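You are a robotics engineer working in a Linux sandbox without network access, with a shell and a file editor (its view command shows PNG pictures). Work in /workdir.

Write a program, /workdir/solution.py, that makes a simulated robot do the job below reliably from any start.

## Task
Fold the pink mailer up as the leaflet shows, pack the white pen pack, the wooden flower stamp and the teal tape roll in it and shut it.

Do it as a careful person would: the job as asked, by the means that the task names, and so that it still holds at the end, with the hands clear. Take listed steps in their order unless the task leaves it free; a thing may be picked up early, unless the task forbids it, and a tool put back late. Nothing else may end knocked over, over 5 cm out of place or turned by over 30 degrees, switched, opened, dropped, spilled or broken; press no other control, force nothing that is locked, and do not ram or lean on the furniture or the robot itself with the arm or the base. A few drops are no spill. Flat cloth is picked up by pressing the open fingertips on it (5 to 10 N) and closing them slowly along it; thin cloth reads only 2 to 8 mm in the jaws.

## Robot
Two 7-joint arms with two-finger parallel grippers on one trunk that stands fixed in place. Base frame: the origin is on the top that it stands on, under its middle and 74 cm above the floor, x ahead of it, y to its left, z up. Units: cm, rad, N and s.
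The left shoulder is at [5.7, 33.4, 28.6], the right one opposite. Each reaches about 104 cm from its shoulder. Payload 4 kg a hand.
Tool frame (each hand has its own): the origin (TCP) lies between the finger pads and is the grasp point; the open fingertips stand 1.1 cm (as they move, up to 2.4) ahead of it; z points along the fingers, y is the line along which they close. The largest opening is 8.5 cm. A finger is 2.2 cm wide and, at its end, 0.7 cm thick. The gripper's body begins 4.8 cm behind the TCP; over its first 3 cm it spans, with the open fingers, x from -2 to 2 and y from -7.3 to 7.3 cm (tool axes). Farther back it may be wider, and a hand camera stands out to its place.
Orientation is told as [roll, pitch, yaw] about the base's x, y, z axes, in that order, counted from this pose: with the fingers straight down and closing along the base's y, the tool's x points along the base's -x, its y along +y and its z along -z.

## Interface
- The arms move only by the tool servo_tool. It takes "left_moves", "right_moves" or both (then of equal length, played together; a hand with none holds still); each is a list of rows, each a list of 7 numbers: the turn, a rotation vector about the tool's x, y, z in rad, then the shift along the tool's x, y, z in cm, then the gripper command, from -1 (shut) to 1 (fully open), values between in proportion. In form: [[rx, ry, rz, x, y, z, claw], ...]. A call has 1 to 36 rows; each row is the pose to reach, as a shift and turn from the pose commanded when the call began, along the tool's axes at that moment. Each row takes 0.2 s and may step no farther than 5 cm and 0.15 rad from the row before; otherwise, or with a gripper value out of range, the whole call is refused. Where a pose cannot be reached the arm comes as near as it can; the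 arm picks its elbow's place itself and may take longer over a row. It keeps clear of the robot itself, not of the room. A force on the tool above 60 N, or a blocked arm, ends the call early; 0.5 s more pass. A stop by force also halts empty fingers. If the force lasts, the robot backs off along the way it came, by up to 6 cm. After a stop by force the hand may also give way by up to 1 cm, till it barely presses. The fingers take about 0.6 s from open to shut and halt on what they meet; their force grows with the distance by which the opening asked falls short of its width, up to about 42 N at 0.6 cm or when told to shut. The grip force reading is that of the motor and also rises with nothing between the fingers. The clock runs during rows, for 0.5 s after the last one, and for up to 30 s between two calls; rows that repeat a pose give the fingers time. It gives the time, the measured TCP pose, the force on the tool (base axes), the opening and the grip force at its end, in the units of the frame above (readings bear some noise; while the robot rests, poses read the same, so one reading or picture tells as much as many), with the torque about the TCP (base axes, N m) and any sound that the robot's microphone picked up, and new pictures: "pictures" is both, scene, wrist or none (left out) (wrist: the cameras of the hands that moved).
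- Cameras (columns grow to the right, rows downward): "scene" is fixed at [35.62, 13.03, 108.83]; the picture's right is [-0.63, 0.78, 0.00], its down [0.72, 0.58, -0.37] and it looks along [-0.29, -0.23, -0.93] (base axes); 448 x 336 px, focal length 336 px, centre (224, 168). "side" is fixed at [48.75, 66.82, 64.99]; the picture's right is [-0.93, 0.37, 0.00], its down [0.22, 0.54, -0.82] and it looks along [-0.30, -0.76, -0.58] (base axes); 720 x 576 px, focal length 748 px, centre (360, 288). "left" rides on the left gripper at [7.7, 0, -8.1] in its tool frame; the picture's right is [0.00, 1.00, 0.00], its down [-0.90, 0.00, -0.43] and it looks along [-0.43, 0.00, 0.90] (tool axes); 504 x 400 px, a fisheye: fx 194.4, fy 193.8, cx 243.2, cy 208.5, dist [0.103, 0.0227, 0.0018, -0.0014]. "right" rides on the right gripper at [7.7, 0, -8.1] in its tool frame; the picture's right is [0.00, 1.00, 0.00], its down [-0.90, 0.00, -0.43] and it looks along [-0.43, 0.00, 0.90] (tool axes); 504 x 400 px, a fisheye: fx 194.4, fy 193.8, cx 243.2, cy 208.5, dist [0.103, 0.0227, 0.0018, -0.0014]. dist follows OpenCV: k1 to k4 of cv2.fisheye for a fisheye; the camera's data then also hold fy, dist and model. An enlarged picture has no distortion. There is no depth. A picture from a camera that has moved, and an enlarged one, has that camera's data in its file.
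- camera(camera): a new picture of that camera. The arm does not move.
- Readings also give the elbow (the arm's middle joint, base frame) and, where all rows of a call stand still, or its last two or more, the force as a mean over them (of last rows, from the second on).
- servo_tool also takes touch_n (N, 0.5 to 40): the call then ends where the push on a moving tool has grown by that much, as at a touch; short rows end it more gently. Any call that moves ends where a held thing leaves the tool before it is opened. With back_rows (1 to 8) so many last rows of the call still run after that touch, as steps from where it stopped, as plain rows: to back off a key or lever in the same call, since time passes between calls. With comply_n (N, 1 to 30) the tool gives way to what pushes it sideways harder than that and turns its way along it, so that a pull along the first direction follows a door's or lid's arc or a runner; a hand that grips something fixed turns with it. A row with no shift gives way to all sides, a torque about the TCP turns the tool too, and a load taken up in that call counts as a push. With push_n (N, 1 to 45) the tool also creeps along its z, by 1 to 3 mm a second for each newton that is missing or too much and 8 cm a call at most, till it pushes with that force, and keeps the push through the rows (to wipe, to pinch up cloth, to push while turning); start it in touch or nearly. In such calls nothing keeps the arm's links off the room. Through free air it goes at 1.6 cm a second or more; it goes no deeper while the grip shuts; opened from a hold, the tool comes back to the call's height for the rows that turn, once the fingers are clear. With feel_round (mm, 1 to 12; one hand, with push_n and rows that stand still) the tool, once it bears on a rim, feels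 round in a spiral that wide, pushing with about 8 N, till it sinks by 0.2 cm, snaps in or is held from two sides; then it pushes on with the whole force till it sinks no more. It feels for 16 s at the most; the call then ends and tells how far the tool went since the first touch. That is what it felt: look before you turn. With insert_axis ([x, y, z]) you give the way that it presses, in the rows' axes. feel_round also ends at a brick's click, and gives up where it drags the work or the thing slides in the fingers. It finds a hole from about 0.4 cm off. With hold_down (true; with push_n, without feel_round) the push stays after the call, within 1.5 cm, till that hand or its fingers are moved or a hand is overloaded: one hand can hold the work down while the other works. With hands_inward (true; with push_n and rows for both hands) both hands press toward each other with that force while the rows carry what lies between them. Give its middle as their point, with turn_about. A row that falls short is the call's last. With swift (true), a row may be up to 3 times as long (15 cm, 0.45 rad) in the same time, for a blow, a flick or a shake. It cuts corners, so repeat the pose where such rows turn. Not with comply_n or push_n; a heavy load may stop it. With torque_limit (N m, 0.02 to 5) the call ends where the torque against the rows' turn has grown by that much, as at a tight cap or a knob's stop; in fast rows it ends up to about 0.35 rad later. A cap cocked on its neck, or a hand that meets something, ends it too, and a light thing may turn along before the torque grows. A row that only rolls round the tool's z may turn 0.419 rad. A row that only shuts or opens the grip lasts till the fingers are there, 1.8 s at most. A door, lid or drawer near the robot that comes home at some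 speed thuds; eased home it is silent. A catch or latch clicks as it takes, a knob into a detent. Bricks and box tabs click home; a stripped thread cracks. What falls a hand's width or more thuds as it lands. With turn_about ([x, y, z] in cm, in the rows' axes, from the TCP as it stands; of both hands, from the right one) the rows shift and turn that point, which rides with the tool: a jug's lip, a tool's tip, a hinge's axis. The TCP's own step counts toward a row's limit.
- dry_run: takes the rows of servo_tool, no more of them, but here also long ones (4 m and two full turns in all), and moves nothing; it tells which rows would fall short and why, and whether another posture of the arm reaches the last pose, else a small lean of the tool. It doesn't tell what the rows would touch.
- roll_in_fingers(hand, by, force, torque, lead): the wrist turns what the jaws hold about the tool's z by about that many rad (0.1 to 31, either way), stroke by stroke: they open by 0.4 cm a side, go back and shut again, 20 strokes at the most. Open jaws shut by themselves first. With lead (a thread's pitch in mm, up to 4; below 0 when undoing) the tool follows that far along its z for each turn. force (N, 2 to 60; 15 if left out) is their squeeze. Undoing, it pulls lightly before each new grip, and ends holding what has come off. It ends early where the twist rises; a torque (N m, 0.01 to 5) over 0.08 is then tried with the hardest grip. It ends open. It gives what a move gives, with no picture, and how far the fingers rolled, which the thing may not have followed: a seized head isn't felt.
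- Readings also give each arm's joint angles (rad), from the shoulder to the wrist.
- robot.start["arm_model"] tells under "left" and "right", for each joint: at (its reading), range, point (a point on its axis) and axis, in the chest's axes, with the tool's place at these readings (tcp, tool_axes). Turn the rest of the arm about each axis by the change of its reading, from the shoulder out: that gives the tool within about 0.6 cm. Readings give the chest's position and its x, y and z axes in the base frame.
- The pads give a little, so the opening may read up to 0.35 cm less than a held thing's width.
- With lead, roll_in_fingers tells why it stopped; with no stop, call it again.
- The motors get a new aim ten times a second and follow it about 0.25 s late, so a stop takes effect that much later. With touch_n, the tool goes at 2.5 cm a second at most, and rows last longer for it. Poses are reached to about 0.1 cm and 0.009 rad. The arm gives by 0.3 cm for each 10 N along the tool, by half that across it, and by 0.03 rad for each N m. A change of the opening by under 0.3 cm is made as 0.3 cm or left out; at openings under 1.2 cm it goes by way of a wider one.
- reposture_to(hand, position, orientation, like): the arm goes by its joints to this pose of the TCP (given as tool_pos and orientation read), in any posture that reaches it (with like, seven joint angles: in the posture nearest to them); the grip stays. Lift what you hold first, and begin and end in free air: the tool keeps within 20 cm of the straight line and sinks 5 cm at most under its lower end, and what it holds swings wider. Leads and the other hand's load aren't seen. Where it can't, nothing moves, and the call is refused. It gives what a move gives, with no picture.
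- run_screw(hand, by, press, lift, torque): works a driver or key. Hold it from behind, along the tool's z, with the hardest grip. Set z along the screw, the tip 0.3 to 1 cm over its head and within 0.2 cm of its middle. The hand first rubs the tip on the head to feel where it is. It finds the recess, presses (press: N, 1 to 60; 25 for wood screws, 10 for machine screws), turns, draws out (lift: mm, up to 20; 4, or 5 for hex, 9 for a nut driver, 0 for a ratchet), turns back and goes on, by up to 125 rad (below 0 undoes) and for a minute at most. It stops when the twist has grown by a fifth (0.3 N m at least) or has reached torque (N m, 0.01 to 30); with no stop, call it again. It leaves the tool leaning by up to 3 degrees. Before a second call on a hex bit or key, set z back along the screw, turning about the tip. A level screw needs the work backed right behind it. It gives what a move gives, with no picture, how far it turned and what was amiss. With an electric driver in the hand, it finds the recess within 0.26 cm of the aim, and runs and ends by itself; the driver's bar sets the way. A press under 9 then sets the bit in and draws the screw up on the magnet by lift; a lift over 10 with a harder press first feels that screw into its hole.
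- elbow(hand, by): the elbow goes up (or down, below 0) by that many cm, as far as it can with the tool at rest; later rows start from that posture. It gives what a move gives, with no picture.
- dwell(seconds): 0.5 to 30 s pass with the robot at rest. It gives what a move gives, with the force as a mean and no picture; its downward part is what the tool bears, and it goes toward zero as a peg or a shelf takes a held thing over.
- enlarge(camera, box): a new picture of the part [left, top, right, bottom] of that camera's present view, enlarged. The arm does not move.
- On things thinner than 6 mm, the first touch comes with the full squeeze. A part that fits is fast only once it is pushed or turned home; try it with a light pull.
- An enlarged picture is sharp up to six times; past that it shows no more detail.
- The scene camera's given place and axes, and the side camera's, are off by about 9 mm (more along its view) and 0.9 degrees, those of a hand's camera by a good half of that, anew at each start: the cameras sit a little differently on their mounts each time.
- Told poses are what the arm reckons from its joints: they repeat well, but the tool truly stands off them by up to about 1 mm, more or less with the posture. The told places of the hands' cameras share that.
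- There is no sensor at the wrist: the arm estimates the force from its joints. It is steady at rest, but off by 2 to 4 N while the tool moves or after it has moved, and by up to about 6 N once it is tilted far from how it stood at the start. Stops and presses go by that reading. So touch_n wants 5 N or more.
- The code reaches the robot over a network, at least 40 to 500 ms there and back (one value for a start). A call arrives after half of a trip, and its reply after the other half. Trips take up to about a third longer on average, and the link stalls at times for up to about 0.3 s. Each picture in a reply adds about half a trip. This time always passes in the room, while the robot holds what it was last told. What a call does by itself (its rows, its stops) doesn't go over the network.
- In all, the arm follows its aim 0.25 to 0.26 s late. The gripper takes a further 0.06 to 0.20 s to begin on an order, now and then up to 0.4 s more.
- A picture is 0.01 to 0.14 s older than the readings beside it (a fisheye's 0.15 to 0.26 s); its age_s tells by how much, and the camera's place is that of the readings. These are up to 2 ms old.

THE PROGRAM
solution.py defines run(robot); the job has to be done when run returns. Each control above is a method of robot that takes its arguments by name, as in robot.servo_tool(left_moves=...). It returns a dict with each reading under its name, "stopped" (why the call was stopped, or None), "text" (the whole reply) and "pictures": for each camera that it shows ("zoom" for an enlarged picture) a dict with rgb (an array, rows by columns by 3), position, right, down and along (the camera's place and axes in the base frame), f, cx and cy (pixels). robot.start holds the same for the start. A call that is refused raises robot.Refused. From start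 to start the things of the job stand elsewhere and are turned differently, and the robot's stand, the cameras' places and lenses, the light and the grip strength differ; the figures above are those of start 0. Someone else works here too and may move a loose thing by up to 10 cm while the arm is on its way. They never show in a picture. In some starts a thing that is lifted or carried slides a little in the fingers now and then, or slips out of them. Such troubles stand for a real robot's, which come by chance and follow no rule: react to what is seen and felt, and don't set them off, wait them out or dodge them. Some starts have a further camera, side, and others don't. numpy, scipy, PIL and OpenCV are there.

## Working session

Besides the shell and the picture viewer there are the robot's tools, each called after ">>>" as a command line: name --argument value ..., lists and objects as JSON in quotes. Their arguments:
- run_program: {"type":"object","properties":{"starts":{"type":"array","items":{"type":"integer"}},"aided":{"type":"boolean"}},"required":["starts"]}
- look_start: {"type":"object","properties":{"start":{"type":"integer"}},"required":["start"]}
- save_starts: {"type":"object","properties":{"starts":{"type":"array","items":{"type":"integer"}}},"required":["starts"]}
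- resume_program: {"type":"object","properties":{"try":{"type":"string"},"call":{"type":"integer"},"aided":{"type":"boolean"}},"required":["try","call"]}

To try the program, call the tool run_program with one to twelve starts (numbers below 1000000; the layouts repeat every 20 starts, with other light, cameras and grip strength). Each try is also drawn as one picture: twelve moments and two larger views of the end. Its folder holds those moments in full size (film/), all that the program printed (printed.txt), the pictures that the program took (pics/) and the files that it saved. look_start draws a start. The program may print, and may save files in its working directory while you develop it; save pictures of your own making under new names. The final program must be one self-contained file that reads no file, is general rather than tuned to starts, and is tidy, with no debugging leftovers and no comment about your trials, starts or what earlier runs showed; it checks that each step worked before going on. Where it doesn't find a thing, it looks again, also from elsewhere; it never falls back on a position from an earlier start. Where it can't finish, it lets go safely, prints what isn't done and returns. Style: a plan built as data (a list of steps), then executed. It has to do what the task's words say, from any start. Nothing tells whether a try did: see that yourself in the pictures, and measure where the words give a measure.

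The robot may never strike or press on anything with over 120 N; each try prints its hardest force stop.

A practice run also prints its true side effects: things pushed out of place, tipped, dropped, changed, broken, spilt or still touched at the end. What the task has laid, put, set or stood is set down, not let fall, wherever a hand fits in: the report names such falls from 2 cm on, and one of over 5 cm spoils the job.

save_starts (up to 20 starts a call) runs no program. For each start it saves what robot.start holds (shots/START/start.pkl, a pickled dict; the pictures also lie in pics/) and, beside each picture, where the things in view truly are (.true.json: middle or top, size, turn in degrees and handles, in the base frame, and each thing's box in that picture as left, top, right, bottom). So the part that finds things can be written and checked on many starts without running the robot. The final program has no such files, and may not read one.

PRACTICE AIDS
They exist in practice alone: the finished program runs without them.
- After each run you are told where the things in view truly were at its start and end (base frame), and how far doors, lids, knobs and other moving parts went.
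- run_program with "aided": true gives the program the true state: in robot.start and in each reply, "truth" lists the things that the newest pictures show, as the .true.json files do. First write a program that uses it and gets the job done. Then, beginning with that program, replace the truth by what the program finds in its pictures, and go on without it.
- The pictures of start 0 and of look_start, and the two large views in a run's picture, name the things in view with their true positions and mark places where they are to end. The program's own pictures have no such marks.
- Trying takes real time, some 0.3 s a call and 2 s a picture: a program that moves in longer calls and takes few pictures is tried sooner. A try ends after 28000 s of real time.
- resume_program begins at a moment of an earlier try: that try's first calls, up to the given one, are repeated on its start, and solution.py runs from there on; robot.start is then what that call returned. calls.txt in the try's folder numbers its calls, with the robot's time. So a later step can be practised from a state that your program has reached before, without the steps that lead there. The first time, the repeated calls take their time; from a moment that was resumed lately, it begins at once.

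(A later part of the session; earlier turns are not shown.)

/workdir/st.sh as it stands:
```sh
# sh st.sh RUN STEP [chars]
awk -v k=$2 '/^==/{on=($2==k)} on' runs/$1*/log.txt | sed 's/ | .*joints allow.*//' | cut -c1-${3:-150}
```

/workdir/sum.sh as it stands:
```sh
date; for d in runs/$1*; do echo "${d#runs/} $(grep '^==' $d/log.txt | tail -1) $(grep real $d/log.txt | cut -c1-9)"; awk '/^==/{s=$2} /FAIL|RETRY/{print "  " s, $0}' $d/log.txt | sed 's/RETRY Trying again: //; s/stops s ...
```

>>> run_program --starts '[343,350,351,353,354,355,356,357,358,359]' --aided true

```text
start 343: the program ran to its end; ended at 607 s after 407 calls; force stops 0; side effects: none; picture: runs/066_start343/film.png
truly, at the start (base frame, cm): pink mailer middle [14.6, -15.4, 0.2], turned 54.0 degrees; white pen pack middle [1.2, 18.6, 1.8], turned 92.0 degrees; pink mailer inside top [14.2, -15.1, 0.3], turned 54.0 degrees; wooden flower stamp middle [14.1, 17.2, 1.8], turned -178.0 degrees; teal tape roll middle [21.6, 21.0, 1.7], turned 92.0 degrees; pink mailer right front ear middle [28.2, -11.3, 0.2], turned to -0.0 degrees (shut 90.0, open 0.0); pink mailer front wall middle [21.7, -20.5, 0.2], turned to -0.0 degrees (shut 90.0, open 0.0); pink mailer right wall top middle [24.5, -1.6, 0.2], turned to 0.0 degrees (shut 90.0, open 0.0); pink mailer right outer wall middle [22.2, -4.8, 0.2], turned to -0.0 degrees (shut 90.0, open 0.0); pink mailer right inner wall middle [26.8, 1.6, 0.2], turned to 0.0 degrees (shut 90.0, open 0.0); pink mailer left front ear middle [15.0, -29.6, 0.2], turned to -0.0 degrees (shut 90.0, open 0.0); pink mailer right back ear middle [14.1, -1.2, 0.2], turned to 0.0 degrees (shut 90.0, open 0.0)
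truly, at the end (base frame, cm): pink mailer middle [26.0, -7.8, 0.2], turned 103.0 degrees; white pen pack middle [27.9, -7.4, 1.2], turned 13.0 degrees; pink mailer inside top [25.7, -7.9, 0.3], turned 103.0 degrees; wooden flower stamp middle [23.0, -5.1, 1.2], turned -167.0 degrees; teal tape roll middle [24.0, -11.9, 1.1], turned 125.0 degrees; pink mailer right wall top middle [24.0, 1.0, 7.5], turned to 83.7 degrees (shut 90.0, open 0.0); pink mailer right front ear middle [26.8, 1.6, 3.7], turned to 89.5 degrees (shut 90.0, open 0.0); pink mailer right lid wing middle [24.0, 0.2, 4.6], turned to 89.3 degrees (shut 90.0, open 0.0); pink mailer right outer wall middle [23.9, 1.3, 3.8], turned to 89.7 degrees (shut 90.0, open 0.0); pink mailer right inner wall middle [24.1, 0.6, 4.0], turned to 95.7 degrees (shut 90.0, open 0.0); pink mailer right back ear middle [21.3, 0.3, 3.6], turned to 89.5 degrees (shut 90.0, open 0.0); pink mailer lid middle [26.0, -7.8, 7.3], turned to 91.0 degrees (shut 90.0, open 0.0); pink mailer left wall top middle [28.1, -16.6, 7.5], turned to 89.8 degrees (shut 90.0, open 0.0); pink mailer front wall middle [31.1, -6.6, 3.8], turned to 89.3 degrees (shut 90.0, open 0.0); pink mailer tuck flap middle [30.8, -6.7, 3.8], turned to 88.7 degrees (shut 90.0, open 0.0); pink mailer left front ear middle [30.9, -15.9, 3.7], turned to 89.9 degrees (shut 90.0, open 0.0)
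truly, parts that move: pink mailer right front ear turns from 90 (shut) to 0 (open) degrees: -0 at the start, -0 to 156.4 on the way, 89.5 at the end; pink mailer front wall turns from 90 (shut) to 0 (open) degrees: -0 at the start, -7.2 to 90.4 on the way, 89.3 at the end; pink mailer right wall top turns from 90 (shut) to 0 (open) degrees: 0 at the start, 0 to 91.5 on the way, 83.7 at the end; pink mailer right outer wall turns from 90 (shut) to 0 (open) degrees: -0 at the start, -0.1 to 90.3 on the way, 89.7 at the end; pink mailer right inner wall turns from 90 (shut) to 0 (open) degrees: 0 at the start, 0 to 110 on the way, 95.7 at the end; pink mailer left front ear turns from 90 (shut) to 0 (open) degrees: -0 at the start, -0.1 to 158.9 on the way, 89.9 at the end; pink mailer right back ear turns from 90 (shut) to 0 (open) degrees: 0 at the start, -30.7 to 154.5 on the way, 89.5 at the end; pink mailer left outer wall turns from 90 (shut) to 0 (open) degrees: -0 at the start, -0 to 90.4 on the way, 89.6 at the end

start 350: the program ran to its end; ended at 597 s after 430 calls; force stops 0; side effects: none; picture: runs/066_start350/film.png
truly, at the start (base frame, cm): pink mailer middle [24.8, -22.1, 0.2], turned 107.0 degrees; white pen pack middle [7.7, 16.7, 1.8], turned 90.0 degrees; pink mailer inside top [24.4, -22.2, 0.3], turned 107.0 degrees; wooden flower stamp middle [20.5, 14.8, 1.8], turned -180.0 degrees; teal tape roll middle [28.2, 18.3, 1.7], turned 90.0 degrees; pink mailer left front ear middle [36.4, -30.3, 0.2], turned to -0.0 degrees (shut 90.0, open 0.0); pink mailer front wall middle [33.1, -19.5, 0.2], turned to -0.0 degrees (shut 90.0, open 0.0); pink mailer left outer wall middle [28.6, -34.5, 0.2], turned to -0.0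 degrees (shut 90.0, open 0.0); pink mailer left wall top middle [29.8, -38.3, 0.2], turned to 0.0 degrees (shut 90.0, open 0.0); pink mailer left inner wall middle [30.9, -42.0, 0.2], turned to 0.0 degrees (shut 90.0, open 0.0); pink mailer right front ear middle [29.7, -8.7, 0.2], turned to -0.0 degrees (shut 90.0, open 0.0); pink mailer left back ear middle [19.8, -35.4, 0.2], turned to 0.0 degrees (shut 90.0, open 0.0); pink mailer back wall middle [16.3, -24.7, 0.2], turned to -0.0 degrees (shut 90.0, open 0.0); pink mailer right outer wall middle [20.9, -9.6, 0.2], turned to -0.0 degrees (shut 90.0, open 0.0); order board middle [15.7, 16.7, 0.5], turned 90.0 degrees; pink mailer right wall top middle [19.8, -5.8, 0.2], turned to 0.0 degrees (shut 90.0, open 0.0)
truly, at the end (base frame, cm): pink mailer middle [26.1, -7.8, 0.2], turned 104.0 degrees; white pen pack middle [27.9, -7.1, 1.2], turned 14.0 degrees; pink mailer inside top [25.7, -7.9, 0.3], turned 104.0 degrees; wooden flower stamp middle [22.8, -5.2, 1.2], turned -166.0 degrees; teal tape roll middle [24.3, -11.8, 1.1], turned 88.0 degrees; pink mailer right wall top middle [24.0, 1.0, 7.5], turned to 83.7 degrees (shut 90.0, open 0.0); pink mailer right front ear middle [26.8, 1.7, 3.7], turned to 89.5 degrees (shut 90.0, open 0.0); pink mailer right lid wing middle [23.9, 0.2, 4.6], turned to 89.3 degrees (shut 90.0, open 0.0); pink mailer right outer wall middle [23.9, 1.3, 3.8], turned to 89.7 degrees (shut 90.0, open 0.0); pink mailer right inner wall middle [24.1, 0.6, 4.0], turned to 95.7 degrees (shut 90.0, open 0.0); pink mailer right back ear middle [21.2, 0.3, 3.6], turned to 89.5 degrees (shut 90.0, open 0.0); pink mailer lid middle [26.1, -7.8, 7.2], turned to 91.5 degrees (shut 90.0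, open 0.0); pink mailer left wall top middle [28.3, -16.5, 7.5], turned to 88.9 degrees (shut 90.0, open 0.0); pink mailer front wall middle [31.2, -6.5, 3.8], turned to 89.3 degrees (shut 90.0, open 0.0); pink mailer tuck flap middle [30.9, -6.6, 3.7], turned to 88.1 degrees (shut 90.0, open 0.0); pink mailer left front ear middle [31.1, -15.8, 3.7], turned to 89.8 degrees (shut 90.0, open 0.0)
truly, parts that move: pink mailer left front ear turns from 90 (shut) to 0 (open) degrees: -0 at the start, -0.1 to 157.2 on the way, 89.8 at the end; pink mailer front wall turns from 90 (shut) to 0 (open) degrees: -0 at the start, -6.9 to 90.5 on the way, 89.3 at the end; pink mailer left outer wall turns from 90 (shut) to 0 (open) degrees: -0 at the start, -0 to 90.4 on the way, 89.6 at the end; pink mailer left wall top turns from 90 (shut) to 0 (open) degrees: 0 at the start, 0 to 99.2 on the way, 88.9 at the end; pink mailer left inner wall turns from 90 (shut) to 0 (open) degrees: 0 at the start, 0 to 110.2 on the way, 90.5 at the end; pink mailer right front ear turns from 90 (shut) to 0 (open) degrees: -0 at the start, -0 to 157.3 on the way, 89.5 at the end; pink mailer left back ear turns from 90 (shut) to 0 (open) degrees: 0 at the start, -32.3 to 164.1 on the way, 90 at the end; pink mailer back wall turns from 90 (shut) to 0 (open) degrees: -0 at the start, -0 to 148.3 on the way, 91 at the end

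start 351: the program ran to its end; ended at 678 s after 421 calls; force stops 0; side effects: none; picture: runs/066_start351/film.png
truly, at the start (base frame, cm): pink mailer middle [20.1, -20.8, 0.2], turned 69.0 degrees; white pen pack middle [8.3, 15.1, 1.8], turned 96.0 degrees; pink mailer inside top [19.7, -20.7, 0.3], turned 69.0 degrees; wooden flower stamp middle [21.3, 14.5, 1.8], turned -174.0 degrees; teal tape roll middle [28.5, 18.9, 1.7], turned 96.0 degrees; pink mailer right inner wall middle [27.5, -1.3, 0.2], turned to 0.0 degrees (shut 90.0, open 0.0); pink mailer right front ear middle [32.2, -13.3, 0.2], turned to -0.0 degrees (shut 90.0, open 0.0); pink mailer front wall middle [28.3, -23.9, 0.2], turned to -0.0 degrees (shut 90.0, open 0.0); pink mailer right wall top middle [26.1, -4.9, 0.2], turned to 0.0 degrees (shut 90.0, open 0.0); order board middle [16.3, 16.0, 0.5], turned 96.0 degrees; pink mailer right outer wall middle [24.7, -8.7, 0.2], turned to -0.0 degrees (shut 90.0, open 0.0); pink mailer left front ear middle [24.2, -34.4, 0.2], turned to -0.0 degrees (shut 90.0, open 0.0); pink mailer right back ear middle [16.0, -7.2, 0.2], turned to 0.0 degrees (shut 90.0, open 0.0)
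truly, at the end (base frame, cm): pink mailer middle [26.1, -7.9, 0.2], turned 103.0 degrees; white pen pack middle [28.0, -7.8, 1.2], turned -167.0 degrees; pink mailer inside top [25.7, -8.0, 0.3], turned 103.0 degrees; wooden flower stamp middle [22.8, -5.1, 1.2], turned -167.0 degrees; teal tape roll middle [24.2, -11.8, 1.1], turned 93.0 degrees; pink mailer right wall top middle [24.1, 0.8, 7.5], turned to 85.0 degrees (shut 90.0, open 0.0); pink mailer right front ear middle [26.9, 1.5, 3.7], turned to 89.5 degrees (shut 90.0, open 0.0); pink mailer right lid wing middle [24.1, 0.0, 4.6], turned to 89.2 degrees (shut 90.0, open 0.0); pink mailer right outer wall middle [24.0, 1.2, 3.8], turned to 89.6 degrees (shut 90.0, open 0.0); pink mailer right inner wall middle [24.2, 0.5, 4.0], turned to 94.4 degrees (shut 90.0, open 0.0); pink mailer right back ear middle [21.4, 0.2, 3.6], turned to 89.5 degrees (shut 90.0, open 0.0); pink mailer left wall top middle [28.1, -16.7, 7.4], turned to 91.3 degrees (shut 90.0, open 0.0); pink mailer lid middle [26.1, -8.0, 7.3], turned to 90.7 degrees (shut 90.0, open 0.0); pink mailer front wall middle [31.2, -6.8, 3.8], turned to 89.3 degrees (shut 90.0, open 0.0); pink mailer tuck flap middle [30.9, -6.9, 3.9], turned to 89.0 degrees (shut 90.0, open 0.0); pink mailer left front ear middle [30.9, -16.1, 3.7], turned to 90.0 degrees (shut 90.0, open 0.0)
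truly, parts that move: pink mailer right inner wall turns from 90 (shut) to 0 (open) degrees: 0 at the start, 0 to 110.1 on the way, 94.4 at the end; pink mailer right front ear turns from 90 (shut) to 0 (open) degrees: -0 at the start, -0 to 158.6 on the way, 89.5 at the end; pink mailer front wall turns from 90 (shut) to 0 (open) degrees: -0 at the start, -7.1 to 90.3 on the way, 89.3 at the end; pink mailer right wall top turns from 90 (shut) to 0 (open) degrees: 0 at the start, 0 to 95.1 on the way, 85 at the end; pink mailer right outer wall turns from 90 (shut) to 0 (open) degrees: -0 at the start, -0 to 90.4 on the way, 89.6 at the end; pink mailer left front ear turns from 90 (shut) to 0 (open) degrees: -0 at the start, -0.1 to 162 on the way, 90 at the end; pink mailer right back ear turns from 90 (shut) to 0 (open) degrees: 0 at the start, -34.1 to 152.6 on the way, 89.5 at the end; pink mailer left outer wall turns from 90 (shut) to 0 (open) degrees: -0 at the start, -0 to 90.4 on the way, 89.6 at the end

start 353: the program ran to its end; ended at 649 s after 409 calls; force stops 0; side effects: none; picture: runs/066_start353/film.png
truly, at the start (base frame, cm): pink mailer middle [20.3, -19.9, 0.2], turned 94.0 degrees; white pen pack middle [7.0, 14.7, 1.8], turned 90.0 degrees; pink mailer inside top [19.9, -19.9, 0.3], turned 94.0 degrees; wooden flower stamp middle [19.8, 12.7, 1.8], turned 180.0 degrees; teal tape roll middle [27.5, 16.2, 1.7], turned 90.0 degrees; pink mailer front wall middle [29.0, -19.3, 0.2], turned to -0.0 degrees (shut 90.0, open 0.0); pink mailer left front ear middle [29.6, -30.6, 0.2], turned to -0.0 degrees (shut 90.0, open 0.0); pink mailer right front ear middle [28.2, -8.1, 0.2], turned to -0.0 degrees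 (shut 90.0, open 0.0); pink mailer left outer wall middle [21.1, -32.9, 0.2], turned to -0.0 degrees (shut 90.0, open 0.0); pink mailer left wall top middle [21.4, -36.8, 0.2], turned to 0.0 degrees (shut 90.0, open 0.0); pink mailer right outer wall middle [19.5, -6.9, 0.2], turned to -0.0 degrees (shut 90.0, open 0.0); pink mailer left inner wall middle [21.6, -40.7, 0.2], turned to 0.0 degrees (shut 90.0, open 0.0); pink mailer right wall top middle [19.2, -2.9, 0.2], turned to 0.0 degrees (shut 90.0, open 0.0); pink mailer right inner wall middle [19.0, 1.0, 0.2], turned to 0.0 degrees (shut 90.0, open 0.0); pink mailer back wall middle [11.5, -20.4, 0.2], turned to -0.0 degrees (shut 90.0, open 0.0); pink mailer left back ear middle [12.4, -31.7, 0.2], turned to 0.0 degrees (shut 90.0, open 0.0)
truly, at the end (base frame, cm): pink mailer middle [25.9, -8.0, 0.2], turned 104.0 degrees; white pen pack middle [27.7, -7.6, 1.2], turned -166.0 degrees; pink mailer inside top [25.5, -8.0, 0.3], turned 104.0 degrees; wooden flower stamp middle [22.6, -5.3, 1.2], turned -166.0 degrees; teal tape roll middle [24.0, -12.0, 1.1], turned 87.0 degrees; pink mailer right wall top middle [23.8, 0.8, 7.5], turned to 84.2 degrees (shut 90.0, open 0.0); pink mailer right front ear middle [26.6, 1.5, 3.7], turned to 89.5 degrees (shut 90.0, open 0.0); pink mailer right lid wing middle [23.8, 0.0, 4.6], turned to 89.2 degrees (shut 90.0, open 0.0); pink mailer right outer wall middle [23.7, 1.1, 3.8], turned to 89.7 degrees (shut 90.0, open 0.0); pink mailer right inner wall middle [23.9, 0.4, 4.0], turned to 95.2 degrees (shut 90.0, open 0.0); pink mailer right back ear middle [21.1, 0.1, 3.6], turned to 89.5 degrees (shut 90.0, open 0.0); pink mailer left wall top middle [28.0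, -16.7, 7.5], turned to 88.3 degrees (shut 90.0, open 0.0); pink mailer lid middle [25.9, -8.0, 7.3], turned to 90.4 degrees (shut 90.0, open 0.0); pink mailer tuck flap middle [30.7, -6.8, 3.9], turned to 89.2 degrees (shut 90.0, open 0.0); pink mailer front wall middle [31.0, -6.7, 3.8], turned to 89.3 degrees (shut 90.0, open 0.0); pink mailer left outer wall middle [28.1, -17.0, 3.8], turned to 89.6 degrees (shut 90.0, open 0.0)
truly, parts that move: pink mailer front wall turns from 90 (shut) to 0 (open) degrees: -0 at the start, -6.2 to 90.7 on the way, 89.3 at the end; pink mailer left front ear turns from 90 (shut) to 0 (open) degrees: -0 at the start, -0 to 157.7 on the way, 89.8 at the end; pink mailer right front ear turns from 90 (shut) to 0 (open) degrees: -0 at the start, -0 to 157.8 on the way, 89.5 at the end; pink mailer left outer wall turns from 90 (shut) to 0 (open) degrees: -0 at the start, -0 to 90.4 on the way, 89.6 at the end; pink mailer left wall top turns from 90 (shut) to 0 (open) degrees: 0 at the start, 0 to 98.3 on the way, 88.3 at the end; pink mailer right outer wall turns from 90 (shut) to 0 (open) degrees: -0 at the start, -0 to 90.4 on the way, 89.7 at the end; pink mailer left inner wall turns from 90 (shut) to 0 (open) degrees: 0 at the start, 0 to 110.3 on the way, 91.2 at the end; pink mailer right wall top turns from 90 (shut) to 0 (open) degrees: 0 at the start, 0 to 96.2 on the way, 84.2 at the end

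start 354: the program ran to its end; ended at 593 s after 433 calls; force stops 0; side effects: none; picture: runs/066_start354/film.png
truly, at the start (base frame, cm): pink mailer middle [25.5, -20.0, 0.2], turned 112.0 degrees; white pen pack middle [7.4, 19.3, 1.8], turned 80.0 degrees; pink mailer inside top [25.1, -20.1, 0.3], turned 112.0 degrees; wooden flower stamp middle [19.7, 15.2, 1.8], turned 170.0 degrees; teal tape roll middle [27.9, 17.4, 1.7], turned 80.0 degrees; pink mailer left front ear middle [37.7, -27.1, 0.2], turned to -0.0 degrees (shut 90.0, open 0.0); pink mailer front wall middle [33.6, -16.7, 0.2], turned to -0.0 degrees (shut 90.0, open 0.0); pink mailer left outer wall middle [30.4, -32.0, 0.2], turned to -0.0 degrees (shut 90.0, open 0.0); pink mailer left wall top middle [31.9, -35.7, 0.2], turned to 0.0 degrees (shut 90.0, open 0.0); pink mailer left inner wall middle [33.4, -39.3, 0.2], turned to 0.0 degrees (shut 90.0, open 0.0); pink mailer right front ear middle [29.2, -6.3, 0.2], turned to -0.0 degrees (shut 90.0, open 0.0); pink mailer left back ear middle [21.7, -33.7, 0.2], turned to 0.0 degrees (shut 90.0, open 0.0); pink mailer right outer wall middle [20.5, -8.0, 0.2], turned to -0.0 degrees (shut 90.0, open 0.0); pink mailer back wall middle [17.3, -23.3, 0.2], turned to -0.0 degrees (shut 90.0, open 0.0); order board middle [15.3, 18.0, 0.5], turned 80.0 degrees
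truly, at the end (base frame, cm): pink mailer middle [25.9, -8.0, 0.2], turned 104.0 degrees; white pen pack middle [27.7, -7.4, 1.2], turned -166.0 degrees; pink mailer inside top [25.6, -8.1, 0.3], turned 104.0 degrees; wooden flower stamp middle [22.7, -5.4, 1.2], turned -166.0 degrees; teal tape roll middle [24.0, -12.1, 1.1], turned 81.0 degrees; pink mailer right wall top middle [23.8, 0.8, 7.5], turned to 90.7 degrees (shut 90.0, open 0.0); pink mailer right front ear middle [26.6, 1.5, 3.7], turned to 89.5 degrees (shut 90.0, open 0.0); pink mailer right lid wing middle [23.8, 0.0, 4.7], turned to 89.5 degrees (shut 90.0, open 0.0); pink mailer right outer wall middle [23.7, 1.1, 3.8], turned to 89.6 degrees (shut 90.0, open 0.0); pink mailer right inner wall middle [23.9, 0.4, 3.9], turned to 88.7 degrees (shut 90.0, open 0.0); pink mailer right back ear middle [21.1, 0.1, 3.6], turned to 89.5 degrees (shut 90.0, open 0.0); pink mailer lid middle [25.9, -8.0, 7.3], turned to 90.3 degrees (shut 90.0, open 0.0); pink mailer left wall top middle [28.1, -16.8, 7.5], turned to 89.5 degrees (shut 90.0, open 0.0); pink mailer tuck flap middle [30.7, -6.8, 3.9], turned to 89.3 degrees (shut 90.0, open 0.0); pink mailer front wall middle [31.0, -6.8, 3.8], turned to 89.3 degrees (shut 90.0, open 0.0); pink mailer left front ear middle [30.9, -16.0, 3.7], turned to 89.8 degrees (shut 90.0, open 0.0)
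truly, parts that move: pink mailer left front ear turns from 90 (shut) to 0 (open) degrees: -0 at the start, -0.1 to 156.6 on the way, 89.8 at the end; pink mailer front wall turns from 90 (shut) to 0 (open) degrees: -0 at the start, -7.4 to 90.6 on the way, 89.3 at the end; pink mailer left outer wall turns from 90 (shut) to 0 (open) degrees: -0 at the start, -0 to 90.3 on the way, 89.6 at the end; pink mailer left wall top turns from 90 (shut) to 0 (open) degrees: 0 at the start, 0 to 99.1 on the way, 89.5 at the end; pink mailer left inner wall turns from 90 (shut) to 0 (open) degrees: 0 at the start, 0 to 109.7 on the way, 89.9 at the end; pink mailer right front ear turns from 90 (shut) to 0 (open) degrees: -0 at the start, -0 to 154.8 on the way, 89.5 at the end; pink mailer left back ear turns from 90 (shut) to 0 (open) degrees: 0 at the start, -30.2 to 164.7 on the way, 90 at the end; pink mailer right outer wall turns from 90 (shut) to 0 (open) degrees: -0 at the start, -0 to 90.3 on the way, 89.6 at the end

start 355: the program ran to its end; ended at 735 s after 407 calls; force stops 0; side effects: none; picture: runs/066_start355/film.png
truly, at the start (base frame, cm): pink mailer middle [24.4, -12.3, 0.2], turned 27.0 degrees; white pen pack middle [39.1, 27.5, 1.8], turned 50.0 degrees; pink mailer inside top [24.2, -11.9, 0.3], turned 27.0 degrees; wooden flower stamp middle [47.7, 17.8, 1.8], turned 140.0 degrees; teal tape roll middle [55.8, 15.6, 1.7], turned 50.0 degrees; order board middle [45.2, 22.4, 0.5], turned 50.0 degrees; pink mailer right front ear middle [38.3, -14.9, 0.2], turned to -0.0 degrees (shut 90.0, open 0.0); pink mailer right wall top middle [39.5, -4.6, 0.2], turned to 0.0 degrees (shut 90.0, open 0.0); pink mailer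 right outer wall middle [36.0, -6.4, 0.2], turned to -0.0 degrees (shut 90.0, open 0.0); pink mailer right inner wall middle [43.0, -2.9, 0.2], turned to 0.0 degrees (shut 90.0, open 0.0); pink mailer front wall middle [28.3, -20.1, 0.2], turned to -0.0 degrees (shut 90.0, open 0.0); pink mailer right back ear middle [30.5, 0.5, 0.2], turned to 0.0 degrees (shut 90.0, open 0.0); pink mailer right lid wing middle [26.2, 8.1, 0.2], turned to 0.0 degrees (shut 90.0, open 0.0); yellow t-shirt middle [26.4, 45.8, 2.2], its own corners (two of the hem, then the upper outer ends) [[31.6, 43.9, 0.3], [25.7, 45.6, 0.2], [28.4, 52.4, 0.1], [21.4, 34.5, 0.1]], the middle of its top edge [20.7, 46.5, 0.2], 22% lying open; pink mailer back wall middle [20.4, -4.4, 0.2], turned to -0.0 degrees (shut 90.0, open 0.0); pink mailer left front ear middle [18.2, -25.1, 0.2], turned to -0.0 degrees (shut 90.0, open 0.0)
truly, at the end (base frame, cm): pink mailer middle [26.1, -7.8, 0.2], turned 104.0 degrees; white pen pack middle [28.0, -7.4, 1.2], turned 14.0 degrees; pink mailer inside top [25.7, -7.9, 0.3], turned 104.0 degrees; wooden flower stamp middle [22.9, -5.1, 1.2], turned -167.0 degrees; teal tape roll middle [24.4, -11.9, 1.1], turned 36.0 degrees; pink mailer right wall top middle [23.9, 1.0, 7.5], turned to 86.2 degrees (shut 90.0, open 0.0); pink mailer right front ear middle [26.8, 1.7, 3.7], turned to 89.5 degrees (shut 90.0, open 0.0); pink mailer right lid wing middle [23.9, 0.1, 4.6], turned to 89.9 degrees (shut 90.0, open 0.0); pink mailer right outer wall middle [23.9, 1.3, 3.8], turned to 89.6 degrees (shut 90.0, open 0.0); pink mailer right inner wall middle [24.0, 0.6, 3.9], turned to 93.2 degrees (shut 90.0, open 0.0); pink mailer right back ear middle [21.2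, 0.3, 3.6], turned to 89.5 degrees (shut 90.0, open 0.0); pink mailer lid middle [26.1, -7.8, 7.3], turned to 90.7 degrees (shut 90.0, open 0.0); pink mailer left wall top middle [28.3, -16.5, 7.5], turned to 89.7 degrees (shut 90.0, open 0.0); pink mailer front wall middle [31.1, -6.5, 3.8], turned to 89.3 degrees (shut 90.0, open 0.0); pink mailer tuck flap middle [30.9, -6.6, 3.8], turned to 88.9 degrees (shut 90.0, open 0.0); pink mailer left front ear middle [31.1, -15.8, 3.7], turned to 89.7 degrees (shut 90.0, open 0.0)
truly, parts that move: pink mailer right front ear turns from 90 (shut) to 0 (open) degrees: -0 at the start, -0 to 158.4 on the way, 89.5 at the end; pink mailer right wall top turns from 90 (shut) to 0 (open) degrees: 0 at the start, -0.1 to 97 on the way, 86.2 at the end; pink mailer right outer wall turns from 90 (shut) to 0 (open) degrees: -0 at the start, -0 to 90.4 on the way, 89.6 at the end; pink mailer right inner wall turns from 90 (shut) to 0 (open) degrees: 0 at the start, -0.1 to 110.1 on the way, 93.2 at the end; pink mailer front wall turns from 90 (shut) to 0 (open) degrees: -0 at the start, -7 to 90.5 on the way, 89.3 at the end; pink mailer right back ear turns from 90 (shut) to 0 (open) degrees: 0 at the start, -32.5 to 157.1 on the way, 89.5 at the end; pink mailer right lid wing turns from 90 (shut) to 0 (open) degrees: 0 at the start, 0 to 154 on the way, 89.9 at the end; pink mailer back wall turns from 90 (shut) to 0 (open) degrees: -0 at the start, -0 to 148.3 on the way, 91 at the end

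start 356: the program ran to its end; ended at 634 s after 423 calls; force stops 0; side effects: none; picture: runs/066_start356/film.png
truly, at the start (base frame, cm): pink mailer middle [21.1, -22.3, 0.2], turned 106.0 degrees; white pen pack middle [8.0, 18.4, 1.8], turned 89.0 degrees; pink mailer inside top [20.7, -22.4, 0.3], turned 106.0 degrees; wooden flower stamp middle [20.8, 16.1, 1.8], turned 179.0 degrees; teal tape roll middle [28.6, 19.4, 1.7], turned 89.0 degrees; pink mailer left front ear middle [32.6, -30.7, 0.2], turned to -0.0 degrees (shut 90.0, open 0.0); pink mailer front wall middle [29.5, -19.8, 0.2], turned to -0.0 degrees (shut 90.0, open 0.0); pink mailer left outer wall middle [24.8, -34.8, 0.2], turned to -0.0 degrees (shut 90.0, open 0.0); pink mailer left wall top middle [25.9, -38.6, 0.2], turned to 0.0 degrees (shut 90.0, open 0.0); pink mailer left inner wall middle [27.0, -42.3, 0.2], turned to 0.0 degrees (shut 90.0, open 0.0); order board middle [16.0, 18.2, 0.5], turned 89.0 degrees; pink mailer right front ear middle [26.2, -9.1, 0.2], turned to -0.0 degrees (shut 90.0, open 0.0); pink mailer right inner wall middle [15.2, -2.3, 0.2], turned to 0.0 degrees (shut 90.0, open 0.0); pink mailer left back ear middle [16.0, -35.6, 0.2], turned to 0.0 degrees (shut 90.0, open 0.0); pink mailer right wall top middle [16.3, -6.0, 0.2], turned to 0.0 degrees (shut 90.0, open 0.0)
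truly, at the end (base frame, cm): pink mailer middle [26.1, -7.8, 0.2], turned 104.0 degrees; white pen pack middle [27.7, -7.1, 1.2], turned 14.0 degrees; wooden flower stamp middle [22.9, -5.3, 1.2], turned -166.0 degrees; teal tape roll middle [24.4, -11.9, 1.1], turned 81.0 degrees; pink mailer right wall top middle [23.9, 0.9, 7.5], turned to 82.8 degrees (shut 90.0, open 0.0); pink mailer right lid wing middle [23.9, 0.1, 4.6], turned to 89.2 degrees (shut 90.0, open 0.0); pink mailer right outer wall middle [23.8, 1.3, 3.8], turned to 89.7 degrees (shut 90.0, open 0.0); pink mailer right inner wall middle [24.0, 0.6, 4.0], turned to 96.6 degrees (shut 90.0, open 0.0); pink mailer left wall top middle [28.2, -16.6, 7.5], turned to 90.0 degrees (shut 90.0, open 0.0); pink mailer lid middle [26.0, -7.8, 7.3], turned to 91.1 degrees (shut 90.0, open 0.0); pink mailer front wall middle [31.1, -6.6, 3.8], turned to 89.3 degrees (shut 90.0, open 0.0); pink mailer tuck flap middle [30.8, -6.6, 3.8], turned to 88.6 degrees (shut 90.0, open 0.0); pink mailer left front ear middle [31.0, -15.8, 3.7], turned to 89.9 degrees (shut 90.0, open 0.0); pink mailer left outer wall middle [28.3, -16.9, 3.8], turned to 89.6 degrees (shut 90.0, open 0.0); order board middle [16.0, 18.2, 0.5], turned 89.0 degrees; pink mailer left lid wing middle [27.8, -15.9, 4.6], turned to 89.2 degrees (shut 90.0, open 0.0)
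truly, parts that move: pink mailer left front ear turns from 90 (shut) to 0 (open) degrees: -0 at the start, -0.1 to 159.8 on the way, 89.9 at the end; pink mailer front wall turns from 90 (shut) to 0 (open) degrees: -0 at the start, -6.1 to 90.5 on the way, 89.3 at the end; pink mailer left outer wall turns from 90 (shut) to 0 (open) degrees: -0 at the start, -0 to 90.4 on the way, 89.6 at the end; pink mailer left wall top turns from 90 (shut) to 0 (open) degrees: 0 at the start, 0 to 98.9 on the way, 90 at the end; pink mailer left inner wall turns from 90 (shut) to 0 (open) degrees: 0 at the start, 0 to 109.1 on the way, 89.4 at the end; pink mailer right front ear turns from 90 (shut) to 0 (open) degrees: -0 at the start, -0 to 156.4 on the way, 89.5 at the end; pink mailer right inner wall turns from 90 (shut) to 0 (open) degrees: 0 at the start, -0.1 to 110.5 on the way, 96.6 at the end; pink mailer left back ear turns from 90 (shut) to 0 (open) degrees: 0 at the start, -31.3 to 163.1 on the way, 89.9 at the end

start 357: the program ran to its end; ended at 586 s after 416 calls; force stops 0; side effects: none; picture: runs/066_start357/film.png
truly, at the start (base frame, cm): pink mailer middle [24.4, -18.8, 0.2], turned 120.0 degrees; white pen pack middle [7.4, 19.0, 1.8], turned 85.0 degrees; pink mailer inside top [24.0, -19.0, 0.3], turned 120.0 degrees; wooden flower stamp middle [19.9, 15.8, 1.8], turned 175.0 degrees; teal tape roll middle [27.9, 18.6, 1.7], turned 85.0 degrees; pink mailer left front ear middle [37.5, -24.2, 0.2], turned to -0.0 degrees (shut 90.0, open 0.0); pink mailer front wall middle [32.0, -14.4, 0.2], turned to -0.0 degrees (shut 90.0, open 0.0); pink mailer left outer wall middle [30.8, -30.0, 0.2], turned to -0.0 degrees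 (shut 90.0, open 0.0); pink mailer right front ear middle [26.3, -4.7, 0.2], turned to -0.0 degrees (shut 90.0, open 0.0); pink mailer left wall top middle [32.8, -33.5, 0.2], turned to 0.0 degrees (shut 90.0, open 0.0); pink mailer left inner wall middle [34.7, -36.9, 0.2], turned to 0.0 degrees (shut 90.0, open 0.0); pink mailer right outer wall middle [17.9, -7.5, 0.2], turned to -0.0 degrees (shut 90.0, open 0.0); order board middle [15.4, 18.3, 0.5], turned 85.0 degrees; pink mailer left back ear middle [22.5, -32.8, 0.2], turned to 0.0 degrees (shut 90.0, open 0.0); pink mailer back wall middle [16.7, -23.1, 0.2], turned to -0.0 degrees (shut 90.0, open 0.0); pink mailer right wall top middle [15.9, -4.0, 0.2], turned to 0.0 degrees (shut 90.0, open 0.0)
truly, at the end (base frame, cm): pink mailer middle [26.0, -7.9, 0.2], turned 104.0 degrees; white pen pack middle [27.9, -7.6, 1.2], turned -166.0 degrees; pink mailer inside top [25.7, -8.0, 0.3], turned 104.0 degrees; wooden flower stamp middle [22.7, -5.0, 1.2], turned -166.0 degrees; teal tape roll middle [24.5, -11.6, 1.1], turned 81.0 degrees; pink mailer right wall top middle [23.9, 0.9, 7.5], turned to 83.7 degrees (shut 90.0, open 0.0); pink mailer right front ear middle [26.7, 1.6, 3.7], turned to 89.5 degrees (shut 90.0, open 0.0); pink mailer right lid wing middle [23.9, 0.1, 4.6], turned to 89.2 degrees (shut 90.0, open 0.0); pink mailer right outer wall middle [23.8, 1.2, 3.8], turned to 89.7 degrees (shut 90.0, open 0.0); pink mailer right inner wall middle [24.0, 0.5, 4.0], turned to 95.7 degrees (shut 90.0, open 0.0); pink mailer right back ear middle [21.2, 0.2, 3.6], turned to 89.5 degrees (shut 90.0, open 0.0); pink mailer lid middle [26.0, -7.9, 7.3], turned to 90.6 degrees (shut 90.0, open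 0.0); pink mailer left wall top middle [28.2, -16.6, 7.5], turned to 90.5 degrees (shut 90.0, open 0.0); pink mailer tuck flap middle [30.8, -6.7, 3.9], turned to 89.1 degrees (shut 90.0, open 0.0); pink mailer front wall middle [31.1, -6.6, 3.8], turned to 89.3 degrees (shut 90.0, open 0.0); pink mailer left front ear middle [31.0, -15.9, 3.7], turned to 89.7 degrees (shut 90.0, open 0.0)
truly, parts that move: pink mailer left front ear turns from 90 (shut) to 0 (open) degrees: -0 at the start, -0.1 to 155.4 on the way, 89.7 at the end; pink mailer front wall turns from 90 (shut) to 0 (open) degrees: -0 at the start, -5.3 to 90.6 on the way, 89.3 at the end; pink mailer left outer wall turns from 90 (shut) to 0 (open) degrees: -0 at the start, -0 to 90.4 on the way, 89.6 at the end; pink mailer right front ear turns from 90 (shut) to 0 (open) degrees: -0 at the start, -0 to 156.9 on the way, 89.5 at the end; pink mailer left wall top turns from 90 (shut) to 0 (open) degrees: 0 at the start, -0.2 to 98.1 on the way, 90.5 at the end; pink mailer left inner wall turns from 90 (shut) to 0 (open) degrees: 0 at the start, -0.1 to 100 on the way, 89 at the end; pink mailer right outer wall turns from 90 (shut) to 0 (open) degrees: -0 at the start, -0 to 90.3 on the way, 89.7 at the end; pink mailer left back ear turns from 90 (shut) to 0 (open) degrees: 0 at the start, -32.2 to 162.7 on the way, 89.9 at the end

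start 358: the program ran to its end; ended at 591 s after 401 calls; force stops 0; side effects: none; picture: runs/066_start358/film.png
truly, at the start (base frame, cm): pink mailer middle [19.2, -3.5, 0.2], turned 39.0 degrees; white pen pack middle [54.0, 21.0, 1.8], turned -121.0 degrees; pink mailer inside top [18.9, -3.2, 0.3], turned 39.0 degrees; wooden flower stamp middle [44.1, 29.3, 1.8], turned -31.0 degrees; teal tape roll middle [35.7, 30.3, 1.7], turned -121.0 degrees; order board middle [47.2, 25.1, 0.5], turned -121.0 degrees; pink mailer right front ear middle [33.4, -3.1, 0.2], turned to -0.0 degrees (shut 90.0, open 0.0); pink mailer right wall top middle [32.4, 7.2, 0.2], turned to 0.0 degrees (shut 90.0, open 0.0); pink mailer right outer wall middle [29.3, 4.7, 0.2], turned to -0.0 degrees (shut 90.0, open 0.0); pink mailer right inner wall middle [35.4, 9.7, 0.2], turned to 0.0 degrees (shut 90.0, open 0.0); yellow t-shirt middle [26.4, 45.8, 2.2], its own corners (two of the hem, then the upper outer ends) [[31.6, 43.9, 0.3], [25.7, 45.6, 0.2], [28.4, 52.4, 0.1], [21.4, 34.5, 0.1]], the middle of its top edge [20.7, 46.5, 0.2], 22% lying open; pink mailer front wall middle [24.7, -10.3, 0.2], turned to -0.0 degrees (shut 90.0, open 0.0); pink mailer right back ear middle [22.5, 10.3, 0.2], turned to 0.0 degrees (shut 90.0, open 0.0); pink mailer back wall middle [13.6, 3.4, 0.2], turned to -0.0 degrees (shut 90.0, open 0.0); pink mailer right lid wing middle [16.7, 16.9, 0.2], turned to 0.0 degrees (shut 90.0, open 0.0); pink mailer left front ear middle [15.9, -17.3, 0.2], turned to -0.0 degrees (shut 90.0, open 0.0)
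truly, at the end (base frame, cm): pink mailer middle [25.9, -7.9, 0.2], turned 103.0 degrees; white pen pack middle [27.8, -7.6, 1.2], turned -168.0 degrees; pink mailer inside top [25.5, -8.0, 0.3], turned 103.0 degrees; wooden flower stamp middle [22.4, -5.5, 1.2], turned 14.0 degrees; teal tape roll middle [24.1, -12.1, 1.1], turned -150.0 degrees; pink mailer right wall top middle [23.8, 0.8, 7.5], turned to 83.4 degrees (shut 90.0, open 0.0); pink mailer right front ear middle [26.6, 1.5, 3.7], turned to 89.5 degrees (shut 90.0, open 0.0); pink mailer right lid wing middle [23.8, 0.0, 4.6], turned to 89.2 degrees (shut 90.0, open 0.0); pink mailer right outer wall middle [23.7, 1.2, 3.8], turned to 89.7 degrees (shut 90.0, open 0.0); pink mailer right inner wall middle [23.9, 0.5, 4.0], turned to 96.0 degrees (shut 90.0, open 0.0); pink mailer right back ear middle [21.1, 0.2, 3.6], turned to 89.5 degrees (shut 90.0, open 0.0); pink mailer left wall top middle [28.0, -16.7, 7.5], turned to 89.7 degrees (shut 90.0, open 0.0); pink mailer lid middle [25.9, -7.9, 7.3], turned to 90.7 degrees (shut 90.0, open 0.0); pink mailer front wall middle [31.0, -6.7, 3.8], turned to 89.3 degrees (shut 90.0, open 0.0); pink mailer tuck flap middle [30.7, -6.8, 3.8], turned to 88.9 degrees (shut 90.0, open 0.0); pink mailer left front ear middle [30.8, -16.0, 3.7], turned to 89.9 degrees (shut 90.0, open 0.0)
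truly, parts that move: pink mailer right front ear turns from 90 (shut) to 0 (open) degrees: -0 at the start, -0 to 157 on the way, 89.5 at the end; pink mailer right wall top turns from 90 (shut) to 0 (open) degrees: 0 at the start, 0 to 91.5 on the way, 83.4 at the end; pink mailer right outer wall turns from 90 (shut) to 0 (open) degrees: -0 at the start, -0 to 90.4 on the way, 89.7 at the end; pink mailer right inner wall turns from 90 (shut) to 0 (open) degrees: 0 at the start, 0 to 109.4 on the way, 96 at the end; pink mailer front wall turns from 90 (shut) to 0 (open) degrees: -0 at the start, -7.1 to 90.5 on the way, 89.3 at the end; pink mailer right back ear turns from 90 (shut) to 0 (open) degrees: 0 at the start, -28.5 to 156.2 on the way, 89.5 at the end; pink mailer back wall turns from 90 (shut) to 0 (open) degrees: -0 at the start, -0 to 147.5 on the way, 91 at the end; pink mailer right lid wing turns from 90 (shut) to 0 (open) degrees: 0 at the start, 0 to 154.5 on the way, 89.2 at the end

start 359: the program ran to its end; ended at 599 s after 413 calls; force stops 0; side effects: none; picture: runs/066_start359/film.png
truly, at the start (base frame, cm): pink mailer middle [21.8, -19.2, 0.2], turned 99.0 degrees; white pen pack middle [7.5, 14.8, 1.8], turned 89.0 degrees; pink mailer inside top [21.4, -19.2, 0.3], turned 99.0 degrees; wooden flower stamp middle [20.2, 12.6, 1.8], turned 179.0 degrees; teal tape roll middle [28.0, 15.9, 1.7], turned 89.0 degrees; pink mailer left front ear middle [32.1, -28.9, 0.2], turned to -0.0 degrees (shut 90.0, open 0.0); pink mailer front wall middle [30.4, -17.8, 0.2], turned to -0.0 degrees (shut 90.0, open 0.0); pink mailer left outer wall middle [23.9, -32.0, 0.2], turned to -0.0 degrees (shut 90.0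, open 0.0); pink mailer left wall top middle [24.5, -35.9, 0.2], turned to 0.0 degrees (shut 90.0, open 0.0); pink mailer left inner wall middle [25.1, -39.8, 0.2], turned to 0.0 degrees (shut 90.0, open 0.0); pink mailer right front ear middle [28.5, -6.7, 0.2], turned to -0.0 degrees (shut 90.0, open 0.0); order board middle [15.5, 14.7, 0.5], turned 89.0 degrees; pink mailer right inner wall middle [18.5, 1.4, 0.2], turned to 0.0 degrees (shut 90.0, open 0.0); pink mailer left back ear middle [15.0, -31.7, 0.2], turned to 0.0 degrees (shut 90.0, open 0.0); pink mailer right wall top middle [19.1, -2.4, 0.2], turned to 0.0 degrees (shut 90.0, open 0.0); pink mailer back wall middle [13.1, -20.6, 0.2], turned to -0.0 degrees (shut 90.0, open 0.0)
truly, at the end (base frame, cm): pink mailer middle [26.0, -8.0, 0.2], turned 103.0 degrees; white pen pack middle [27.8, -7.4, 1.2], turned -166.0 degrees; wooden flower stamp middle [22.9, -5.2, 1.2], turned -166.0 degrees; teal tape roll middle [23.9, -12.0, 1.1], turned 81.0 degrees; pink mailer right wall top middle [23.9, 0.8, 7.5], turned to 85.0 degrees (shut 90.0, open 0.0); pink mailer right front ear middle [26.7, 1.5, 3.7], turned to 89.5 degrees (shut 90.0, open 0.0); pink mailer right lid wing middle [23.8, 0.0, 4.6], turned to 89.2 degrees (shut 90.0, open 0.0); pink mailer right outer wall middle [23.8, 1.1, 3.8], turned to 89.6 degrees (shut 90.0, open 0.0); pink mailer right inner wall middle [24.0, 0.4, 4.0], turned to 94.4 degrees (shut 90.0, open 0.0); pink mailer right back ear middle [21.1, 0.1, 3.6], turned to 89.5 degrees (shut 90.0, open 0.0); pink mailer left wall top middle [28.1, -16.7, 7.5], turned to 90.5 degrees (shut 90.0, open 0.0); pink mailer lid middle [25.9, -8.0, 7.3], turned to 91.1 degrees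 (shut 90.0, open 0.0); pink mailer front wall middle [31.0, -6.8, 3.8], turned to 89.4 degrees (shut 90.0, open 0.0); pink mailer tuck flap middle [30.7, -6.8, 3.8], turned to 88.6 degrees (shut 90.0, open 0.0); pink mailer left front ear middle [30.9, -16.0, 3.7], turned to 89.8 degrees (shut 90.0, open 0.0); pink mailer left outer wall middle [28.2, -17.1, 3.8], turned to 89.6 degrees (shut 90.0, open 0.0)
truly, parts that move: pink mailer left front ear turns from 90 (shut) to 0 (open) degrees: -0 at the start, -0.1 to 157.6 on the way, 89.8 at the end; pink mailer front wall turns from 90 (shut) to 0 (open) degrees: -0 at the start, -6.7 to 90.3 on the way, 89.4 at the end; pink mailer left outer wall turns from 90 (shut) to 0 (open) degrees: -0 at the start, -0 to 90.4 on the way, 89.6 at the end; pink mailer left wall top turns from 90 (shut) to 0 (open) degrees: 0 at the start, 0 to 99.2 on the way, 90.5 at the end; pink mailer left inner wall turns from 90 (shut) to 0 (open) degrees: 0 at the start, 0 to 109.8 on the way, 88.9 at the end; pink mailer right front ear turns from 90 (shut) to 0 (open) degrees: -0 at the start, -0 to 156.7 on the way, 89.5 at the end; pink mailer right inner wall turns from 90 (shut) to 0 (open) degrees: 0 at the start, 0 to 109.8 on the way, 94.4 at the end; pink mailer left back ear turns from 90 (shut) to 0 (open) degrees: 0 at the start, -34.7 to 162.9 on the way, 90 at the end
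```

```bash
cd /workdir && sh sum.sh 066; for d in runs/066*; do echo "${d#runs/} R: $(awk '/^==/{s=$2} /^#/{for(i=1;i<=NF;i++) if($i~/^rwt=/) printf "%s:%s ", s, substr($i,5)}' $d/log.txt | tr ' ' '\n' | awk -F: '$2!=p&&$2>70{printf "%s ",$0} {p=$2}') L: $(awk '/^==/{s=$2} /^#/{for(i=1;i<=NF;i++) if($i~/^lwt=/) printf "%s:%s ", s, substr($i,5)}' $d/log.txt | tr ' ' '\n' | awk -F: '$2!=p&&$2>70{printf "%s ",$0} {p=$2}')"; done; sh st.sh 066_start356 8 170 | tail -12
```

```text
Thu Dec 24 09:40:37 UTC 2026
066_start343 == END 407 real 1691
066_start350 == END 430 real 1683
  17 out of reach | left hand out of reach, approached as far as the arm can: row 3 (row 3: joint 4 at its end
066_start351 == END 421 real 1716
  8 the finger is not under the wall | right joints allow a turn about the tool's z of: [5.585, -3.316]
066_start353 == END 409 real 1741
066_start354 == END 433 real 1635
  17 the wooden flower stamp is not to be seen | left joints allow a turn about the tool's z of: [4.538, -2.79
066_start355 == END 407 real 1757
066_start356 == END 423 real 1718
  8 the finger is not under the wall | right joints allow a turn about the tool's z of: [5.585, -3.316]
066_start357 == END 416 real 1676
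  13 the finger is not under the wall | left joints allow a turn about the tool's z of: [3.84, -4.538]
066_start358 == END 401 real 1598
066_start359 == END 413 real 1667
066_start343 R: 8:88 8:91 8:92 8:80 8:86 13:85 20:84  L: 13:89 13:99 13:90 13:71 13:78 13:83 13:90 
066_start350 R: 8:89 8:90 8:91 8:88 8:80 8:86 13:85 20:84  L: 13:88 13:99 13:98 13:78 13:84 13:89 
066_start351 R: 8:90 8:94 8:95 8:82 8:87 9:86 20:85  L: 13:89 13:99 13:98 13:84 13:91 
066_start353 R: 8:90 8:94 8:96 8:89 8:79 8:80 8:85 8:86 15:85 22:84  L: 13:90 13:98 13:93 13:76 13:82 13:88 
066_start354 R: 8:88 8:90 8:74 8:77 8:78 8:79 8:82 8:94 13:93 15:92 20:91  L: 13:88 13:99 13:98 13:81 13:90 19:89 21:90 
066_start355 R: 8:89 8:96 8:97 8:93 8:76 8:80 8:88 19:87 22:86  L: 13:90 13:98 13:97 13:77 13:80 13:90 
066_start356 R: 8:78 8:80 8:81 8:84 8:86 8:80 8:85 9:84 20:83  L: 13:89 13:99 13:98 13:93 13:71 13:84 13:86 13:90 
066_start357 R: 8:87 8:90 8:83 8:86 13:85 15:84  L: 13:88 13:98 13:97 13:80 13:87 13:90 13:91 19:90 
066_start358 R: 8:88 8:91 8:92 8:91 8:71 8:74 8:80 8:86 13:85 19:84 22:83  L: 13:88 13:99 13:96 13:71 13:72 13:78 13:84 13:90 
066_start359 R: 8:89 8:96 8:97 8:96 8:76 8:79 8:81 8:87 13:86 20:85  L: 13:88 13:99 13:97 13:71 13:77 13:80 13:91 15:90 
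#148 267s L(7.2,-0.1,4.4|5.0) F(-0,-0,2) d(-0.0,0.2,1|0) bw=82 lbe=-14 riw=41 rwt=80 >> stopped in row 2 (left hand): the held thing left the tool; the commanded pose is 
#149 268s L(7.2,-0.0,4.2|5.0) F(1,-1,4) d(-0.0,0.3,1|0) rwt=81
#150 270s L(7.7,0.7,3.6|3.8) F(-1,-0,0) d(-0.0,0.2,1|0) riw=59 rwt=84
#151 271s L(8.0,1.4,3.0|2.8) F(0,-1,3) d(-0.1,0.4,1|0) riw=71 rwt=86 >> stopped in row 2 (left hand): the held thing left the tool; the commanded pose is now the measured
#152 272s L(8.0,1.5,3.0|2.8) F(0,-1,3) d(-0.1,0.4,1|0) fw=89 rbe=89 riw=72
#153 273s L(8.2,2.2,2.1|2.6) F(-0,3,6) d(-0.2,0.4,1|0) rbe=91 riw=79
#154 275s L(9.0,2.3,2.6|1.0) F(2,1,-6) d(0.0,0.4,1|1) rbe=90 rfe=90 riw=110 rwt=70
#155 277s L(8.9,2.2,1.9|1.0) F(1,4,11) d(-0.2,0.4,1|0) riw=100 rwt=80 >> heard: click
#156 279s L(8.8,2.2,1.3|1.6) F(-1,3,9) d(-0.1,0.4,1|0) bw=88 fw=90 riw=94 rwt=85
#157 280s L(9.0,2.2,2.3|3.0) F(-1,2,-1) d(-0.0,0.3,1|0) riw=95
#158 282s L(9.0,2.2,10.2|3.0) F(-1,2,-0) d(-0.1,0.4,1|0) rbe=89 bw-
  see#161 n=211 0.1s err(-0.06,0.28,0.5) POSE! row=90~0/90
```

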